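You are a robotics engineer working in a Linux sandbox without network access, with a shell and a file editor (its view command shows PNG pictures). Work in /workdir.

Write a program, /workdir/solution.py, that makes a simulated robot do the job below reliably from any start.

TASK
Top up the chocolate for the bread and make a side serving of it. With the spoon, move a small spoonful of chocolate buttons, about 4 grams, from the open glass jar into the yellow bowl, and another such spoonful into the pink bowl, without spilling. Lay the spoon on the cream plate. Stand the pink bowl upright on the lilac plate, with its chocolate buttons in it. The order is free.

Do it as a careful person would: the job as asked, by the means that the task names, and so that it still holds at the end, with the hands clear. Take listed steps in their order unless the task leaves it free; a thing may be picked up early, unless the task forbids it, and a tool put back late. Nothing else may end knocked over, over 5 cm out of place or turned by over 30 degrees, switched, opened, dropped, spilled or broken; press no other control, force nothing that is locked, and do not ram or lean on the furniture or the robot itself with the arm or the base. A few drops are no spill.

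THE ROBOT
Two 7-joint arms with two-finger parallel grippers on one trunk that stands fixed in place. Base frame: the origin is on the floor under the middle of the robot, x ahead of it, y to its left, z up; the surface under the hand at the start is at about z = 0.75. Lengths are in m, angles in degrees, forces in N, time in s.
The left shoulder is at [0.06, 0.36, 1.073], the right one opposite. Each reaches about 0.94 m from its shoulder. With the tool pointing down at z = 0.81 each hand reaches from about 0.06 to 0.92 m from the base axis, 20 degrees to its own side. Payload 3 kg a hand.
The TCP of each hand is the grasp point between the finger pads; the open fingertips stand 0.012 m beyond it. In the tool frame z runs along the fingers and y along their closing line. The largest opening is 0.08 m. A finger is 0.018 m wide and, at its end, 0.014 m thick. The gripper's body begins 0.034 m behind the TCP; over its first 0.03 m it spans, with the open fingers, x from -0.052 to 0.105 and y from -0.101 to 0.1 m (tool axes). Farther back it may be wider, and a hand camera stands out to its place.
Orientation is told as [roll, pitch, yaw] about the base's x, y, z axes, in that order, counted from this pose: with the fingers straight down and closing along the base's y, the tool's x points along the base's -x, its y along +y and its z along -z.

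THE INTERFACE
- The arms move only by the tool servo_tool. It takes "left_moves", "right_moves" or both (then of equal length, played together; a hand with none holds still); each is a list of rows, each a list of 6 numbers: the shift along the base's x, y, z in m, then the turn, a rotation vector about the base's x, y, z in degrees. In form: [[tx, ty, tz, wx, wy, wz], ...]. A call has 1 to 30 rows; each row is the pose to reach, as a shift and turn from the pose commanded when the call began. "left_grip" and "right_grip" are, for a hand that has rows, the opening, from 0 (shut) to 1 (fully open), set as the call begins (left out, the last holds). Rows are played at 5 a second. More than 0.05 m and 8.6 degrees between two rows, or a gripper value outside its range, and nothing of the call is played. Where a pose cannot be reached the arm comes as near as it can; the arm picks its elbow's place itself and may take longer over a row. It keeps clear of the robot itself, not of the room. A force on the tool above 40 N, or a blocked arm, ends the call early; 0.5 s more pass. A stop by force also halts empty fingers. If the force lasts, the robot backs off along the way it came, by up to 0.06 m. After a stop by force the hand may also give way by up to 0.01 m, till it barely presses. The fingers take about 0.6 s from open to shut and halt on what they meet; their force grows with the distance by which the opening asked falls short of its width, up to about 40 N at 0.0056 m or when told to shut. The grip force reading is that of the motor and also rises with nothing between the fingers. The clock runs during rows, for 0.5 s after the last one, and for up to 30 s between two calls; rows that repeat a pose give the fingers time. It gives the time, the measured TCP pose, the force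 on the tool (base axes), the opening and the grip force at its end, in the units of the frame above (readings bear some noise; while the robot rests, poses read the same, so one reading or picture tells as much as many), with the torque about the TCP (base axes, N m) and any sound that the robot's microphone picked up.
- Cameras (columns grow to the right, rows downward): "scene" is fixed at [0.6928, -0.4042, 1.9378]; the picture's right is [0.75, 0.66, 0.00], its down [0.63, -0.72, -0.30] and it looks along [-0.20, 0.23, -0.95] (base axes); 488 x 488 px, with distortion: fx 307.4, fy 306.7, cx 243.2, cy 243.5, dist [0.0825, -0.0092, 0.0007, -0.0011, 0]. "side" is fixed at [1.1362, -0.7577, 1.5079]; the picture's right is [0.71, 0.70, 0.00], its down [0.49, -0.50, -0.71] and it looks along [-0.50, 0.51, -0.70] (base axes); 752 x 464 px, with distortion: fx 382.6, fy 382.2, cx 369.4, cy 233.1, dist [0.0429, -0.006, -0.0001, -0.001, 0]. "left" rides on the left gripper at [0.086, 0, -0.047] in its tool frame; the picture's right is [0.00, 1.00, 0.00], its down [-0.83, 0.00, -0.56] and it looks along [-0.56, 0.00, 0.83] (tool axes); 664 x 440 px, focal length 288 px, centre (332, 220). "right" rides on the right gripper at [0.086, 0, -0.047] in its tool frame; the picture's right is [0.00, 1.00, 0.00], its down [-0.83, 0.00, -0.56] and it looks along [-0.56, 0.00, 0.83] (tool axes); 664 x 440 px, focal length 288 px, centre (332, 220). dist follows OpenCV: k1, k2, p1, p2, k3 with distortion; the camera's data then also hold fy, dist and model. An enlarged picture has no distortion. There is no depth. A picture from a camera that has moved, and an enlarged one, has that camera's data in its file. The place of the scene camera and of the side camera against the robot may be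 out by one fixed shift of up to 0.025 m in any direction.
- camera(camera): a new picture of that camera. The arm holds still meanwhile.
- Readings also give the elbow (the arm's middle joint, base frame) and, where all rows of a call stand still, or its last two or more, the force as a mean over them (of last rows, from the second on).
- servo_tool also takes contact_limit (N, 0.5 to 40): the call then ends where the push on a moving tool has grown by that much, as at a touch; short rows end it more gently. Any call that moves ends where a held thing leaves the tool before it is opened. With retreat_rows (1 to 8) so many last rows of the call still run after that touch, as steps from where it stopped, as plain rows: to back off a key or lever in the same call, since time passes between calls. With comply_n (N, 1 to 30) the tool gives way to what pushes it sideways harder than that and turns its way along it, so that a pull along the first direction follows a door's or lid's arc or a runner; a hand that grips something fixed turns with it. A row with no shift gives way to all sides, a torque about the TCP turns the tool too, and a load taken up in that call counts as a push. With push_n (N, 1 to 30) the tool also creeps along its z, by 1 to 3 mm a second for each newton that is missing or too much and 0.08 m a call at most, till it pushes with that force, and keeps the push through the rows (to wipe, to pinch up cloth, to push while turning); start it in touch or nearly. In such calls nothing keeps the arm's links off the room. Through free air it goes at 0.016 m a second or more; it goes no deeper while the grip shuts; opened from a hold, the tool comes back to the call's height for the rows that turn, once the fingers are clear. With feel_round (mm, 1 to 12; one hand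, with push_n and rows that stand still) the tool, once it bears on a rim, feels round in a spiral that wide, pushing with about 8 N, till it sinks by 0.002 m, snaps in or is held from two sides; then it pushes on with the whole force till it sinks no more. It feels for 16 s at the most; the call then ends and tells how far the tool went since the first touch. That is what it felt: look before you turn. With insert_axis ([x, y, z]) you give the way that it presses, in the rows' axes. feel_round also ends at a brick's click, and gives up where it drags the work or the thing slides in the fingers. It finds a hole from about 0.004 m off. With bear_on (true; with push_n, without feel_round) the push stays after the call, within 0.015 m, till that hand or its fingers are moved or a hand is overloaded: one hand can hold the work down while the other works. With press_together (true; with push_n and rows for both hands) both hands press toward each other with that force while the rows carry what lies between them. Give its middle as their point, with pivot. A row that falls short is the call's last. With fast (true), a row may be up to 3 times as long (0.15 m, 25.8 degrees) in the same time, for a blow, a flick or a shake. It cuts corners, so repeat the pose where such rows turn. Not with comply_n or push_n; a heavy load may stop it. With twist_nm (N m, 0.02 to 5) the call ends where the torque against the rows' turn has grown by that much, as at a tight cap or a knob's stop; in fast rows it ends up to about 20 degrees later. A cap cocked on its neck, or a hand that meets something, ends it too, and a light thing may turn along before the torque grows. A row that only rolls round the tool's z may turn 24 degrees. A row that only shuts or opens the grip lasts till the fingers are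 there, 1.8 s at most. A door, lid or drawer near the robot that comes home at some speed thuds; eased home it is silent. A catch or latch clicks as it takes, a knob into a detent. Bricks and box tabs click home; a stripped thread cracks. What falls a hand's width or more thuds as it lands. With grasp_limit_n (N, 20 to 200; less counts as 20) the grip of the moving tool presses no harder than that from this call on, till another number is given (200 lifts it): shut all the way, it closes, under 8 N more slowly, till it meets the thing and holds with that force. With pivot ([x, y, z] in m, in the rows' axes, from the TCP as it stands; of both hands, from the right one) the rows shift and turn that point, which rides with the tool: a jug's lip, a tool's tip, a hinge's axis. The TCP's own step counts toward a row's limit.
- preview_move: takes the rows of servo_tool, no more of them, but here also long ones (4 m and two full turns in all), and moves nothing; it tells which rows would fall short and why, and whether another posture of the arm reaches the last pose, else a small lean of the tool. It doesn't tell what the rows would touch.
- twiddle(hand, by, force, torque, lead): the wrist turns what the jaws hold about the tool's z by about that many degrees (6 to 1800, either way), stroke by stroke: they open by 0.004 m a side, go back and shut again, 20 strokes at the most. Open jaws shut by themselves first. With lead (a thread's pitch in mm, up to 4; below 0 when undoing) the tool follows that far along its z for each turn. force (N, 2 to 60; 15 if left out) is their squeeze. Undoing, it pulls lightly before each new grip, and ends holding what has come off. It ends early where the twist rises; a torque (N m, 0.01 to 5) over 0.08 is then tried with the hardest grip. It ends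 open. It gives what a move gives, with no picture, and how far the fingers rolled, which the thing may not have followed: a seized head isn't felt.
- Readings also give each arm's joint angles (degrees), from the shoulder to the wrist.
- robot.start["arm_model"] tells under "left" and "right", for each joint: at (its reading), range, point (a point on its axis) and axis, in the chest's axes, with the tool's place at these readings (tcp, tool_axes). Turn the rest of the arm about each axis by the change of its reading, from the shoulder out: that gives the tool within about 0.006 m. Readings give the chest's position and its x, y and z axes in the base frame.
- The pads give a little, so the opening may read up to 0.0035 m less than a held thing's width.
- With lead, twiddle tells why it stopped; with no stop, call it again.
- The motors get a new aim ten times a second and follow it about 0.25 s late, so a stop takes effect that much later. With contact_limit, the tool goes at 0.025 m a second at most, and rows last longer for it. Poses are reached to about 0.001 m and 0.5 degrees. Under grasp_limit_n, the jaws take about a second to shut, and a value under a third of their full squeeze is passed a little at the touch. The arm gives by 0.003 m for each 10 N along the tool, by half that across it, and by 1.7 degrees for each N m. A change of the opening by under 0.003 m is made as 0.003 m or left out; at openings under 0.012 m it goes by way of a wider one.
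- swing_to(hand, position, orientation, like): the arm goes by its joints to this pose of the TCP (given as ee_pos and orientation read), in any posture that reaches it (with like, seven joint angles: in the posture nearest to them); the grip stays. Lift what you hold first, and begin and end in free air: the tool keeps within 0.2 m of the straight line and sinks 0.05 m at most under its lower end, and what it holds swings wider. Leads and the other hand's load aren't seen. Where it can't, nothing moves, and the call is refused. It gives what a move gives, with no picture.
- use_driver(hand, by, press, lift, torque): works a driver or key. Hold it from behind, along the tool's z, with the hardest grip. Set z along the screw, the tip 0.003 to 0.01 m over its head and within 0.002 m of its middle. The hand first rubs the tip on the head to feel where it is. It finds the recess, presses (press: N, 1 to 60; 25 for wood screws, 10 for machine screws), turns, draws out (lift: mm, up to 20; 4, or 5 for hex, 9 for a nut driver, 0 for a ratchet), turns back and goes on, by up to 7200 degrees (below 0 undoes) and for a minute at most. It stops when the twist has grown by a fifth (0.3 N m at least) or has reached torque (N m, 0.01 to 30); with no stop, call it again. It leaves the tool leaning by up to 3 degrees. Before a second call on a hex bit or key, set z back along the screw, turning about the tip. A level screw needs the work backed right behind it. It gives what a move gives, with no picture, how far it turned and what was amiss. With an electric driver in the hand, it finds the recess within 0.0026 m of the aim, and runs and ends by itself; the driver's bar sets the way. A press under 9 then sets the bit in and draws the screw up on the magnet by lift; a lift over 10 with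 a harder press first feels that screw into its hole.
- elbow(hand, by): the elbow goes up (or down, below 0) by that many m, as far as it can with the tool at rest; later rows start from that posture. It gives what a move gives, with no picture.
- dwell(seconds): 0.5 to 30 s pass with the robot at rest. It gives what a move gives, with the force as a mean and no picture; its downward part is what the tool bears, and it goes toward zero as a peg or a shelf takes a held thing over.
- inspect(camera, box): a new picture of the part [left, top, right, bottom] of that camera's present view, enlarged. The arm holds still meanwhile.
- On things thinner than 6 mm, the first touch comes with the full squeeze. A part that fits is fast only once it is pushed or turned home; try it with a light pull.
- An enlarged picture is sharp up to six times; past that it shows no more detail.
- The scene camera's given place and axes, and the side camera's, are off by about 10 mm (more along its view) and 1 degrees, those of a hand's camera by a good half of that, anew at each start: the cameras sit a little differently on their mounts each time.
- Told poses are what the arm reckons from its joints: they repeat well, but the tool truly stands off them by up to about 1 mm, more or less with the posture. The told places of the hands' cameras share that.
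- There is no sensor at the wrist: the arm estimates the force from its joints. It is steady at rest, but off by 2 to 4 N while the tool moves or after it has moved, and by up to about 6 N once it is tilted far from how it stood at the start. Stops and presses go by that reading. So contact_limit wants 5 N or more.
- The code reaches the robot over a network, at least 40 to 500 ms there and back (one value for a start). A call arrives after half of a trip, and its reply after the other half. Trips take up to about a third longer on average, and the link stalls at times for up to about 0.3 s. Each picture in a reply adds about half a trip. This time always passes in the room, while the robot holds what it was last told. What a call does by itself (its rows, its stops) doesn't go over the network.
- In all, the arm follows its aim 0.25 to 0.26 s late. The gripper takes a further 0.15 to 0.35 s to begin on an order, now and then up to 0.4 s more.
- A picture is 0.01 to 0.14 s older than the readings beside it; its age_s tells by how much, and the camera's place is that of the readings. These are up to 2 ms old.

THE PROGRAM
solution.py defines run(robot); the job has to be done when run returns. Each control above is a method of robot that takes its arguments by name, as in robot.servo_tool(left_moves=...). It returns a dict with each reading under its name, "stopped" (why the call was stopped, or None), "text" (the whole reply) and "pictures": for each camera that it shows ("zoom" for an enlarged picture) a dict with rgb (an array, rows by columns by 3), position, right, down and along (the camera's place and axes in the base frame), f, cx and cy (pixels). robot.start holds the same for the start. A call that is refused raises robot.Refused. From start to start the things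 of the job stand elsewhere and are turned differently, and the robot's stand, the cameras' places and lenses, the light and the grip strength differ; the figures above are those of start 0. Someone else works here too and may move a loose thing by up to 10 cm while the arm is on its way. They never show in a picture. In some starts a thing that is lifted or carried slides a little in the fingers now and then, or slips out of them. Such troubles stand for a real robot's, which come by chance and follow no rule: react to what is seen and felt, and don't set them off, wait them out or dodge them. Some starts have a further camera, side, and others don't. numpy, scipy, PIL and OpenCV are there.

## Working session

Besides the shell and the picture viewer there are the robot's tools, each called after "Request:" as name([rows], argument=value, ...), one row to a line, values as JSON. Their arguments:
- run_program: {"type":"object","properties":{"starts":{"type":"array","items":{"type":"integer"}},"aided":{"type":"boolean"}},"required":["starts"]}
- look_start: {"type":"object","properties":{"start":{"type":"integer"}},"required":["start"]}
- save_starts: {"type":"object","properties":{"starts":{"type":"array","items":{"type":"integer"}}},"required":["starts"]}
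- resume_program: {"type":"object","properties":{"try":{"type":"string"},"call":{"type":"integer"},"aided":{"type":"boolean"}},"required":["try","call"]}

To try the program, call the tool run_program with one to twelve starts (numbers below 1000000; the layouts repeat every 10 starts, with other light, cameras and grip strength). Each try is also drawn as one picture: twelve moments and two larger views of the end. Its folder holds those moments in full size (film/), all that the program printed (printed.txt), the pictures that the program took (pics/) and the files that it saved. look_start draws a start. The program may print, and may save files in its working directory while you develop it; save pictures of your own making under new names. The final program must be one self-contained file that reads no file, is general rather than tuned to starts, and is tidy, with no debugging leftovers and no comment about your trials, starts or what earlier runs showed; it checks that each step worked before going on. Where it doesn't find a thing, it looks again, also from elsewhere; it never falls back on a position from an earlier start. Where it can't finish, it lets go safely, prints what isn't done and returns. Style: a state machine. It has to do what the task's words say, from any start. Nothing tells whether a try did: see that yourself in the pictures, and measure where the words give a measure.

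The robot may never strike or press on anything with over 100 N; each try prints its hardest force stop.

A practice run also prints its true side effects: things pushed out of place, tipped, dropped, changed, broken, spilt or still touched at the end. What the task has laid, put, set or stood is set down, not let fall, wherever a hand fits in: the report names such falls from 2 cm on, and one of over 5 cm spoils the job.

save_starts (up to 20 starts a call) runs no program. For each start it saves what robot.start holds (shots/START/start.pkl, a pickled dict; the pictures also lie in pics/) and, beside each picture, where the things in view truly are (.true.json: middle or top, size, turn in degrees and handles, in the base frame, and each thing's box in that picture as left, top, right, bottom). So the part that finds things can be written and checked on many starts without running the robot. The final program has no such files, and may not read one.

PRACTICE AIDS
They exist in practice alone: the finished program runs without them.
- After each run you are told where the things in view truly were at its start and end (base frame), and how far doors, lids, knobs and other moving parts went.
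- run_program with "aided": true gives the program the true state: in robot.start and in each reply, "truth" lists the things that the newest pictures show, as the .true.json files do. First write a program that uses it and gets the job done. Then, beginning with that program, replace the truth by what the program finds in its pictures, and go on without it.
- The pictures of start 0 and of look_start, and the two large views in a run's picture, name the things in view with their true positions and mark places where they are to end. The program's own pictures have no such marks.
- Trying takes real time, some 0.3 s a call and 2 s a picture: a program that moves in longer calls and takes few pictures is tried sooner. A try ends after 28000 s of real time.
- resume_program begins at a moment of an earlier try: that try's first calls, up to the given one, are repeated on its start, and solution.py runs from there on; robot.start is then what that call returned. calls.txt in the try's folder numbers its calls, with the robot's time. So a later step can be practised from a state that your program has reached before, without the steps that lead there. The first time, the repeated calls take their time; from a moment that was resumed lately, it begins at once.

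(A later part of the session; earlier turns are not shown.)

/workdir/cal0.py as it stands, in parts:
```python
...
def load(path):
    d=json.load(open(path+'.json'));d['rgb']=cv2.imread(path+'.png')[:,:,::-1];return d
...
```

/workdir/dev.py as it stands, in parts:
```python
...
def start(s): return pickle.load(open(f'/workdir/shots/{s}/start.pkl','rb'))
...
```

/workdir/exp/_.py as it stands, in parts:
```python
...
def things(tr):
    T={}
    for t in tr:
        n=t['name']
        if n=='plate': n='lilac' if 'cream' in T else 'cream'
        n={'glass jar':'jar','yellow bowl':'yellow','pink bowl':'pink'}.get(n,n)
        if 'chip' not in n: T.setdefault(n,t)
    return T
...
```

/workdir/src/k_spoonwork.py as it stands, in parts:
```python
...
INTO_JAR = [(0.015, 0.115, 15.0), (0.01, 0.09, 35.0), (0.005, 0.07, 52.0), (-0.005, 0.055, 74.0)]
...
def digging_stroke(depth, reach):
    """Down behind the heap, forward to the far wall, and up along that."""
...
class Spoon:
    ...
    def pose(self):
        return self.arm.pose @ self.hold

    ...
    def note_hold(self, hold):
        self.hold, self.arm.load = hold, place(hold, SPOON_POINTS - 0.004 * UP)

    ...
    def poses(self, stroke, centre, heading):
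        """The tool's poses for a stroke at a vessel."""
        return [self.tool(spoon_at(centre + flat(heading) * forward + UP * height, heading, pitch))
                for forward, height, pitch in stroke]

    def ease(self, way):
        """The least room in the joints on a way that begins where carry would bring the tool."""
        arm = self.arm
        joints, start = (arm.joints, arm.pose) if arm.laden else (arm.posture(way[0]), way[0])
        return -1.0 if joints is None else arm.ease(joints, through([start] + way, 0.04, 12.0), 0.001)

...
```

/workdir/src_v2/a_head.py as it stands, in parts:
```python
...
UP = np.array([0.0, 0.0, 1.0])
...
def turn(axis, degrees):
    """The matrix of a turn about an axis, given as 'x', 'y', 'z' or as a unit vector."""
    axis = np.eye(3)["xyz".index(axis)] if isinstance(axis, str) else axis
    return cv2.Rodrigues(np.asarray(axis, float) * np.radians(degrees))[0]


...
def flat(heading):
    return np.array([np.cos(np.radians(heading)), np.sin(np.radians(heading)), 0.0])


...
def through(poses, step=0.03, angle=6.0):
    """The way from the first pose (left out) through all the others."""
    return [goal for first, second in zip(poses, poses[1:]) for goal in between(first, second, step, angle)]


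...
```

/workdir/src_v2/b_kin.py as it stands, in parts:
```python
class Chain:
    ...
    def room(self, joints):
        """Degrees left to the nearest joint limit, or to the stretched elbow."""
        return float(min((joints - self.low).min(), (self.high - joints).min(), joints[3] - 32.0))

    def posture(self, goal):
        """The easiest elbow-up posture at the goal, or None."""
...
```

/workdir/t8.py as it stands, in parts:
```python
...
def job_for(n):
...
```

```bash
cd /workdir && python3 - <<'E'
import pickle
s=pickle.load(open('shots/0/start.pkl','rb'))
print(s['arm_model']['left']['range'],s['arm_model']['right']['range'])
E
cat > t13.py <<'E'
from t8 import *
def face(gam,flip,along=-.078):
    z=flat(gam);y=UP*flip;return pose([along,0,.001],turn('y',-2)@np.c_[np.cross(y,z),y,z])
JAR=[(0.025,.17,0),(0.02,.135,4)]+INTO_JAR+digging_stroke(.014,.04)[::4]+[(0.035,.13,5),(.03,.15,-5),(.03,.2,-25),(.03,.2,0)]
BOWL=[(.025,.17,0),(.02,.1,18),(.01,.05,33),(0,.028,45),(0,.028,85),(0,.05,72),(.025,.17,0)]
def one(n):
    job=job_for(n);room=job.room;L=job.rig.left;sp=job.spoon;room.spoon=None;o=[]
    for gam in(0,35,-35,70):
      for flip in(1,-1):
        sp.arm=L;sp.note_hold(np.linalg.inv(face(gam,flip)));row=[]
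        for name,st in(('jar',JAR),('yellow bowl',BOWL),('pink bowl',BOWL)):
            E=[]
            for h in range(-150,61,30):
                way=sp.poses(st,room.things[name],h);j=L.posture(way[3],.0,False)
                E.append(-1 if j is None else min(L.ease(j,through(way[3:],.05,15),.004),L.ease(j,through(way[3::-1],.05,15),.004)))
            row.append(' '.join('%2d'%e if e>=0 else ' .' for e in E))
        o.append(f'{n} g{gam:3d} f{flip:2d} | '+' | '.join(row))
    return o
if __name__=='__main__':
    R=Pool(2).map(one,range(10))
    for k in range(8):
        for r in R: print(r[k])
        print()
E
time OMP_NUM_THREADS=1 python3 t13.py; OMP_NUM_THREADS=1 python3 t8.py
```

```text
[[-164.0, 164.0], [-99.0, 99.0], [-164.0, 164.0], [6.0, 174.0], [-164.0, 164.0], [-33.0, 179.0], [-209.0, 119.0]] [[-164.0, 164.0], [-99.0, 99.0], [-164.0, 164.0], [6.0, 174.0], [-164.0, 164.0], [-33.0, 179.0], [-209.0, 119.0]]
0 g  0 f 1 |  .  .  .  .  .  .  .  . |  .  .  .  .  .  . 42  . |  .  .  .  .  5 28 43 16
1 g  0 f 1 |  .  .  .  .  .  .  .  . |  .  .  .  .  .  . 53 31 |  .  .  .  .  . 16 29 34
2 g  0 f 1 |  .  .  .  .  .  .  .  . |  .  .  .  .  . 38 52  . |  .  .  .  .  5 28 43 16
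3 g  0 f 1 |  .  .  .  .  .  .  .  . |  .  .  .  .  . 14 33  . |  .  .  .  . 32 57 11  .
4 g  0 f 1 |  .  .  .  .  .  .  .  . |  .  .  .  .  .  . 46  . |  .  .  .  .  1 23 37 31
5 g  0 f 1 |  .  .  .  .  .  .  .  . |  .  .  .  .  . 31  . 19 |  .  0  .  . 11 35 49  .
6 g  0 f 1 |  .  .  .  .  .  .  .  . |  .  .  .  .  . 31 57 20 |  .  .  .  .  . 16 33 41
7 g  0 f 1 |  .  .  .  .  .  .  .  . |  .  .  .  .  .  .  .  . |  .  .  .  . 10 34 48  .
8 g  0 f 1 |  .  .  .  .  .  .  .  . |  .  .  .  .  .  . 54 17 |  .  .  .  .  4 23 33 22
9 g  0 f 1 |  .  .  .  .  .  .  .  . |  .  .  .  .  3 26 44 28 |  .  .  .  .  .  . 16 24

0 g  0 f-1 |  .  .  .  .  .  .  .  . |  .  .  . 26  .  . 21  . | 41  . 19  .  .  1 34 15
1 g  0 f-1 |  .  .  .  .  .  .  .  . |  . 34  . 26  .  . 14 30 | 32 26  9  .  .  1 29 34
2 g  0 f-1 |  .  .  .  .  .  .  .  . |  . 42  . 22  .  . 26  . | 40  . 19  .  .  1 33 15
3 g  0 f-1 |  .  .  .  .  .  .  .  . | 23  . 26  4  .  . 18  . | 34  . 27  .  . 21 10  .
4 g  0 f-1 |  .  .  .  .  .  .  .  . |  . 16  . 25  .  . 22  . | 40 33 15  .  .  0 32 30
5 g  0 f-1 |  .  .  .  .  .  .  .  . |  .  .  . 28  .  .  . 18 |  . 41 20  .  .  5 38  .
6 g  0 f-1 |  .  .  .  .  .  .  .  . |  . 30  . 29  .  . 16 19 | 34 37 22  0  .  . 21 41
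7 g  0 f-1 |  .  .  .  .  .  .  .  . |  . 22  . 33  .  .  .  . |  .  . 20  .  .  5 37  .
8 g  0 f-1 |  .  .  .  .  .  .  .  . |  . 43  . 20  .  . 21 17 | 33  .  3  .  . 11 33 21
9 g  0 f-1 |  .  .  .  .  .  .  .  . | 24 44 27  4  .  . 27 27 | 27  . 13  .  .  . 16 24

0 g 35 f 1 |  .  .  .  .  .  .  .  . |  .  .  .  .  .  3  .  . |  . 11  .  1 22 49 38  .
1 g 35 f 1 |  .  .  .  .  .  .  .  . |  .  .  8  . 22  . 44  . |  2  8  .  . 12 38 49  .
2 g 35 f 1 |  .  .  .  .  .  .  .  . |  .  .  .  .  .  . 19  . |  .  .  .  1 22 49 38  .
3 g 35 f 1 |  .  .  .  .  .  .  .  . |  .  .  .  .  8 33 53  . |  .  .  . 26 53 35  .  .
4 g 35 f 1 |  .  .  .  .  .  .  .  . |  .  .  .  .  . 25  .  . |  .  .  .  . 18 45 44  .
5 g 35 f 1 |  .  .  .  .  .  .  .  . |  .  .  6  . 25  .  .  . |  . 14  .  7 28 53 21  .
6 g 35 f 1 |  .  .  .  .  .  .  .  . |  .  .  5  .  .  . 36  . |  .  .  .  .  9 36 52  .
7 g 35 f 1 |  .  .  .  .  .  .  .  . |  .  .  .  . 31  . 16  . |  . 14  .  6 27 53 24  .
8 g 35 f 1 |  .  .  .  .  .  .  .  . |  .  .  0  . 23  . 39  . |  .  .  .  . 22 45 40  .
9 g 35 f 1 |  .  .  .  .  .  .  .  . |  .  8  .  2 18 47 43  . |  . 11  .  .  . 18 40 46

0 g 35 f-1 |  .  .  .  .  .  .  .  . |  .  .  .  .  .  .  .  . | 34 20  .  .  . 16 36  .
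1 g 35 f-1 |  .  .  .  .  .  .  .  . | 17  .  5  .  .  . 18  . | 22 15  .  .  . 15 35  .
2 g 35 f-1 |  .  .  .  .  .  .  .  . | 34  .  .  .  .  . 19  . |  .  .  .  .  . 15 36  .
3 g 35 f-1 |  .  .  .  .  .  .  .  . |  .  .  .  .  .  6 25  . | 34  .  .  .  1 21  .  .
4 g 35 f-1 |  .  .  .  .  .  .  .  . |  .  .  .  .  .  .  .  . |  .  .  .  .  . 15 35  .
5 g 35 f-1 |  .  .  .  .  .  .  .  . | 13  .  2  .  .  .  .  . |  . 17  .  .  . 17 20  .
6 g 35 f-1 |  .  .  .  .  .  .  .  . |  7 37  1  .  .  . 17  . | 30  .  .  .  .  8 28  .
7 g 35 f-1 |  .  .  .  .  .  .  .  . |  .  .  .  .  .  . 15  . |  . 18  .  .  . 17 23  .
8 g 35 f-1 |  .  .  .  .  .  .  .  . | 36  .  0  .  .  . 23  . |  .  .  .  .  3 22 39  .
9 g 35 f-1 |  .  .  .  .  .  .  .  . | 37 19  .  .  . 10 31  . |  . 14  .  .  .  6 23 41

0 g-35 f 1 |  .  .  .  .  .  .  .  . |  .  .  .  .  .  . 40 29 |  .  7  .  .  .  . 29 32
1 g-35 f 1 |  .  .  .  .  .  .  .  . |  .  .  0  .  .  .  . 39 |  .  9  .  .  .  . 12 23
2 g-35 f 1 |  .  .  .  .  .  .  .  . |  .  .  .  .  .  .  . 45 |  .  .  .  .  .  . 28 32
3 g-35 f 1 |  .  .  .  .  .  .  .  . |  .  6  .  .  .  . 16 30 |  .  2  .  .  . 32 44  .
4 g-35 f 1 |  .  .  .  .  .  .  .  . |  .  .  .  .  .  . 39 36 |  .  .  .  .  .  . 27 29
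5 g-35 f 1 |  .  .  .  .  .  .  .  . |  .  .  .  .  .  .  . 41 |  .  5  .  .  .  0 32 33
6 g-35 f 1 |  .  .  .  .  .  .  .  . |  .  .  .  .  .  .  . 40 |  .  7  .  .  .  . 20 29
7 g-35 f 1 |  .  .  .  .  .  .  .  . |  .  .  .  .  .  .  . 44 |  .  .  .  .  .  0 31 33
8 g-35 f 1 |  .  .  .  .  .  .  .  . |  .  .  .  .  .  .  . 42 |  .  6  .  .  .  . 23 24
9 g-35 f 1 |  .  .  .  .  .  .  .  . |  .  6  .  .  .  .  . 37 |  .  .  .  .  .  .  0 15

0 g-35 f-1 |  .  .  .  .  .  .  .  . |  .  .  .  . 24  . 31 29 |  . 49 38 12  .  . 29 35
1 g-35 f-1 |  .  .  .  .  .  .  .  . |  .  . 45  . 21  .  . 39 |  . 51 29  3  .  . 20 23
2 g-35 f-1 |  .  .  .  .  .  .  .  . |  .  .  .  . 18  .  . 45 |  .  .  . 12  .  . 28 35
3 g-35 f-1 |  .  .  .  .  .  .  .  . |  . 40  . 21  .  . 22 30 |  . 42  . 22  . 31 44  .
4 g-35 f-1 |  .  .  .  .  .  .  .  . |  .  .  .  . 23  . 33 37 |  .  . 34  9  .  . 27 30
5 g-35 f-1 |  .  .  .  .  .  .  .  . |  .  .  . 46 23  .  . 42 |  . 48 39 14  .  . 32 40
6 g-35 f-1 |  .  .  .  .  .  .  .  . |  .  . 38  . 24  .  . 41 |  . 44  . 17  .  . 23 29
7 g-35 f-1 |  .  .  .  .  .  .  .  . |  .  .  . 50 28  .  . 45 |  .  . 39 13  .  . 31 39
8 g-35 f-1 |  .  .  .  .  .  .  .  . |  .  .  .  . 16  .  . 43 |  . 46 21  .  .  . 23 26
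9 g-35 f-1 |  .  .  .  .  .  .  .  . |  . 40  .  .  2  . 18 37 | 14  .  . 12  .  .  . 15

0 g 70 f 1 |  .  .  .  .  .  .  .  . |  .  .  . 40  .  .  .  . |  8  .  6 19 44 49  .  .
1 g 70 f 1 |  .  .  .  .  .  .  .  . |  .  .  . 24  .  .  .  . | 11  .  .  9  .  . 38  .
2 g 70 f 1 |  .  .  .  .  .  .  .  . |  .  .  . 30  .  .  .  . |  .  .  6 19 44 49  .  .
3 g 70 f 1 |  .  .  .  .  .  .  .  . |  .  .  .  7 28 47 41  . |  .  . 27  .  .  .  .  .
4 g 70 f 1 |  .  .  .  .  .  .  .  . |  .  .  . 42  .  .  .  . | 10  .  1 14  .  . 17  .
5 g 70 f 1 |  .  .  .  .  .  .  .  . |  .  .  . 27 45  .  .  . |  .  . 10 25 47 37  .  .
6 g 70 f 1 |  .  .  .  .  .  .  .  . |  .  .  . 27  .  .  .  . |  6  .  .  8 31 47 38  .
7 g 70 f 1 |  .  .  .  .  .  .  .  . |  .  .  . 33  .  .  .  . |  4  .  9 24  .  .  .  .
8 g 70 f 1 |  .  .  .  .  .  .  .  . |  .  .  . 24  .  .  .  . |  .  .  .  .  .  .  .  .
9 g 70 f 1 |  .  .  .  .  .  .  .  . |  6  .  . 17 41 50  .  . |  .  .  .  . 14 38 40  .

0 g 70 f-1 |  .  .  .  .  .  .  .  . |  .  .  .  .  .  .  .  . |  8  .  5  2  7 19  .  .
1 g 70 f-1 |  .  .  .  .  .  .  .  . | 44  .  .  .  .  .  .  . | 11  .  .  5  .  . 36  .
2 g 70 f-1 |  .  .  .  .  .  .  .  . |  .  .  .  .  .  .  .  . |  .  .  5  2  6 18  .  .
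3 g 70 f-1 |  .  .  .  .  .  .  .  . |  .  .  .  3  4 13 30  . |  .  .  .  .  .  .  .  .
4 g 70 f-1 |  .  .  .  .  .  .  .  . |  .  .  .  .  .  .  .  . | 10  .  1  3  .  . 16  .
5 g 70 f-1 |  .  .  .  .  .  .  .  . |  .  .  .  .  .  .  .  . |  .  .  2  0  5 17  .  .
6 g 70 f-1 |  .  .  .  .  .  .  .  . |  .  .  .  .  .  .  .  . | 24  .  .  3  6 15 33  .
7 g 70 f-1 |  .  .  .  .  .  .  .  . |  .  .  .  .  .  .  .  . |  4  .  3  1  .  .  .  .
8 g 70 f-1 |  .  .  .  .  .  .  .  . |  .  .  .  .  .  .  .  . |  .  .  .  .  .  .  .  .
9 g 70 f-1 |  .  .  .  .  .  .  .  . | 21  .  .  1  3 13  .  . |  .  .  .  .  9 16 31  .

0 take lrl-lrl-l-l-lrlr 0.2s free ([0.59, 0.2], 30) 0.5s plate None 0.1s relay 2 ([0.59, 0.2], 30) 1.7s bowl right 0 h 0.035 turn 120 1.8s
1 take lrlrlrlrlrlrlrlr 0.3s free ([0.65, 0.23], 0) 0.5s plate (-30, np.float64(0.7641), 2.0) 0.2s bowl right 0 h 0.035 turn 100 1.1s
2 take lr-rlr-r-----r-r 0.3s free ([0.53, -0.22], 30) 0.7s plate None 0.0s relay 2 ([0.53, -0.22], 30) 1.6s bowl right 40 h 0.065 turn 0 1.3s
3 take l-l-l-lrlrlr---- 0.2s free ([0.56, 0.17], -60) 0.9s plate (-45, np.float64(0.7641), 2.0) 0.4s bowl right 0 h 0.035 turn 20 1.1s
4 take -rlr-rlr-rl--rlr 0.3s free ([0.53, 0.05], -90) 0.9s plate (-15, np.float64(0.7641), 2.0) 0.2s bowl right 0 h 0.065 turn 60 1.4s
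5 take -r-rlr-rlr-r-r-r 0.3s free ([0.59, -0.22], -60) 1.9s plate (-15, np.float64(0.7641), 2.0) 0.2s bowl right 0 h 0.035 turn 40 1.2s
6 take lr-rlr-rlrlrlr-r 0.3s free ([0.59, 0.26], 90) 0.5s plate (-15, np.float64(0.7641), 2.0) 0.4s bowl right 40 h 0.065 turn 0 0.9s
7 take lrlrlrlrlrlrlrlr 0.3s free ([0.59, -0.19], 0) 0.9s plate (-15, np.float64(0.7641), 2.0) 0.2s bowl right 40 h 0.035 turn 120 2.9s
8 take lrlrlrlrlrl--r-r 0.3s free ([0.47, 0.17], 30) 0.5s plate (-45, np.float64(0.7641), 2.0) 0.2s bowl right 0 h 0.035 turn 80 1.0s
9 take -r-r-r---------r 0.3s free ([0.56, -0.22], 0) 0.5s plate (-75, np.float64(0.7641), 2.0) 0.3s bowl right 20 h 0.065 turn 0 1.0s
real	0m33.089s
user	0m52.933s
sys	0m0.516s
```

```bash
cd /workdir && cat > t13.py <<'E'
from t8 import *
def face(gam,flip,along=-.078):
    z=flat(gam);y=UP*flip;return pose([along,0,.001],turn('y',-2)@np.c_[np.cross(y,z),y,z])
JAR=digging_stroke(.014,.04)[::4]+[(.04,.12,12),(0.035,.16,0),(.03,.24,-12),(.03,.2,0)]
BOWL=[(0,.028,85),(0,.028,45),(.01,.05,33),(.02,.1,18),(.025,.2,0)]
def one(n):
    job=job_for(n);room=job.room;L=job.rig.left;sp=job.spoon;room.spoon=None;o=[]
    for gam in(0,30,-30,-60):
      for flip in(1,-1):
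        sp.arm=L;sp.note_hold(np.linalg.inv(face(gam,flip)));row=[]
        for name,st in(('jar',JAR),('yellow bowl',BOWL),('pink bowl',BOWL)):
            E=[]
            for h in range(-150,61,30):
                way=sp.poses(st,room.things[name],h);j=L.posture(way[0],.0,False)
                E.append(-1 if j is None else L.ease(j,through(way,.04,10),.004))
            row.append(' '.join('%2d'%e if e>=0 else ' .' for e in E))
        o.append(f'{n} g{gam:3d} f{flip:2d} | '+' | '.join(row))
    return o
if __name__=='__main__':
    R=Pool(2).map(one,range(10))
    for k in range(8):
        if k in(0,1,3,5,7):
          for r in R: print(r[k])
          print()
E
time OMP_NUM_THREADS=1 python3 t13.py
```

```text
0 g  0 f 1 |  .  .  .  .  .  . 19 44 |  .  .  .  .  . 46 42  . |  .  .  .  .  3 28 43 19
1 g  0 f 1 |  .  .  .  .  .  . 12 38 |  .  .  .  .  . 26 52 34 |  .  .  .  .  . 16 29 39
2 g  0 f 1 |  .  .  .  .  .  . 22  . |  .  .  .  .  . 38 55  . |  .  .  .  .  3 28 43 20
3 g  0 f 1 |  .  .  .  .  .  . 13  . |  .  .  .  .  . 14 33 44 |  0  .  .  . 31 58 16  .
4 g  0 f 1 |  .  .  .  .  .  . 30 54 |  .  4  .  .  . 47 47  . |  .  .  .  .  . 23 37 33
5 g  0 f 1 |  .  .  .  .  .  . 31  . |  .  .  .  .  . 30 56 22 |  .  .  .  .  9 34 49  .
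6 g  0 f 1 |  .  .  .  .  .  .  . 24 |  .  .  .  .  . 30 56 24 |  .  .  .  .  . 16 34 44
7 g  0 f 1 |  .  .  .  .  .  . 35  . |  .  1  .  .  . 37 56  . |  .  .  .  .  8 33 48  .
8 g  0 f 1 |  .  2  .  .  .  . 16 36 |  .  .  .  .  . 29 54 21 |  .  .  .  .  . 23 34 25
9 g  0 f 1 |  .  .  .  .  .  .  7  . |  .  .  .  .  1 26 44 31 |  .  .  .  .  .  . 15 26

0 g  0 f-1 |  .  . 41 44 18  .  . 31 |  .  . 49  .  .  . 31  . | 44 38 19  .  .  . 43 19
1 g  0 f-1 |  .  . 29 49 26  2  . 21 |  . 37 51 25  .  0 31 33 | 35 26 10  .  .  . 29 39
2 g  0 f-1 |  . 42 33 18  .  . 22  . |  . 44  . 21  .  . 39  . | 44  . 19  .  .  . 43 19
3 g  0 f-1 |  .  . 46 33  8  .  .  . | 26  . 26  2  .  . 33 44 | 36 51 26  .  . 35 15  .
4 g  0 f-1 |  .  . 44 43 17  .  . 38 |  . 21  .  .  .  . 34  . | 43 33 16  .  .  . 37 33
5 g  0 f-1 |  .  . 35 51 25  .  .  . |  .  . 52 27  .  0 32 21 | 42 41 20  .  . 22 50  .
6 g  0 f-1 |  .  . 43 34 18  .  . 23 |  . 33 54 28  .  0 32 23 | 36 37 22  .  .  . 34 44
7 g  0 f-1 |  .  . 45 43 18  .  .  . |  . 26  . 32  .  . 33  . | 43 41 19  .  . 21 49  .
8 g  0 f-1 |  . 17 43 29  5  .  . 36 |  . 46  . 18  .  . 36 20 | 34 23  3  .  . 23 34 25
9 g  0 f-1 |  .  . 43 37 16  .  .  . | 28 44 27  2  .  . 41 30 | 33  . 12  .  .  . 16 26

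0 g 30 f-1 |  . 30 44  .  .  . 14 31 |  . 31  .  .  .  .  .  . | 35  .  .  .  . 27 44  .
1 g 30 f-1 |  .  . 47 35  .  .  8 26 |  4 44  .  .  .  . 30  . | 23  .  .  .  . 25 44  5
2 g 30 f-1 | 36 32 25  .  .  9 26  . | 31 33  .  .  .  . 30  . | 35  .  .  .  . 27 44  .
3 g 30 f-1 |  . 43 33 19  .  . 16  . | 35  .  .  .  . 17 36 17 | 39  .  .  .  . 32  .  .
4 g 30 f-1 |  . 35 45  .  .  . 18 36 |  . 33  2  .  .  .  .  . | 30  .  .  .  . 26 45  .
5 g 30 f-1 |  .  . 49  .  .  . 15  . |  .  .  .  .  .  .  .  . |  .  .  .  .  . 29 30  .
6 g 30 f-1 |  . 36 33 26  .  . 10 26 |  . 43  .  .  .  . 29  . | 33 28  .  .  . 19 38  9
7 g 30 f-1 |  . 35 43  .  .  . 20  . |  .  .  .  .  .  . 27  . | 38  .  .  .  . 29 33  .
8 g 30 f-1 |  . 41 32  .  .  . 19  . | 34  .  .  .  .  . 34  . | 23  .  .  .  . 32 41  .
9 g 30 f-1 |  . 35 36 28  .  . 11 29 | 40 29  .  .  . 22 41  . | 21 14  .  .  . 14 32 44

0 g-30 f-1 |  .  .  . 50 35 11  . 29 |  .  .  . 49 18  . 46 23 |  . 55 34  8  .  . 32 39
1 g-30 f-1 |  .  .  . 43 45 16  . 22 |  .  . 51 41 18  .  . 51 |  . 47 25  0  .  0 21 26
2 g-30 f-1 |  .  4 51 34  7  .  .  . |  .  .  .  . 10  . 42 46 |  .  .  .  8  .  . 32 39
3 g-30 f-1 |  .  . 33 52 25  1  . 25 |  . 46  . 18  .  .  . 31 |  . 50 40 19  . 42 52  .
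4 g-30 f-1 |  .  .  9 54 31 12  . 36 |  .  .  . 50 16  . 47 32 | 15 56 31  5  .  . 28 34
5 g-30 f-1 |  .  .  . 47 40 19  . 35 |  .  .  . 42 20  .  . 53 |  . 54 36 10  . 20 37 45
6 g-30 f-1 |  .  .  4 51 34  7  .  . |  .  . 49 43 20  . 39 53 |  . 50 40 14  .  .  . 31
7 g-30 f-1 |  .  . 10 54 31  9  . 39 |  .  .  . 47 24  .  . 48 |  . 54 36  9  .  . 36 44
8 g-30 f-1 |  .  . 39 48 21  .  . 27 |  .  .  . 33 13  .  . 51 |  . 42 18  .  .  . 23 31
9 g-30 f-1 |  .  .  2 52 34  7  .  . |  . 47 44  .  .  . 34 40 | 22  . 31  8  .  .  0 15

0 g-60 f-1 |  .  .  . 34 56 26 12  . |  .  .  .  . 49  8  .  . |  . 41 56 25  4  .  . 34
1 g-60 f-1 |  .  .  .  9 53 34 14  . |  .  .  . 55 32 17  . 18 |  . 50 45 17  .  .  . 22
2 g-60 f-1 |  .  . 39 55 25  2  .  . |  .  .  .  . 29  .  . 35 |  . 40  . 26  4  .  . 34
3 g-60 f-1 |  .  .  . 46 44 16  2  . |  . 18  . 36  9  .  . 24 |  .  . 55 33 11  .  .  .
4 g-60 f-1 |  .  .  . 38 51 24  2  . |  .  .  .  . 43  .  .  . |  . 46 52 22  0  .  . 29
5 g-60 f-1 |  .  .  . 16 55 32 10  . |  .  .  .  . 34 14  .  . |  .  . 57 26  8  .  . 40
6 g-60 f-1 |  .  .  . 39 55 25  2  . |  .  .  . 51 35  .  . 21 |  . 30 61 32  6  .  . 28
7 g-60 f-1 |  .  .  . 37 51 25  .  . |  .  .  .  . 39 12  . 26 |  . 38 57 26  7  .  . 39
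8 g-60 f-1 |  .  .  . 49 40 12  1  . |  .  . 31  . 26  5  . 27 |  . 57 37 10  .  .  .  .
9 g-60 f-1 |  .  .  . 38 55 24  4  . |  . 15 58  . 10  .  . 36 | 15 41  . 27  1  .  . 12

real	0m26.391s
user	0m42.645s
sys	0m0.322s
```

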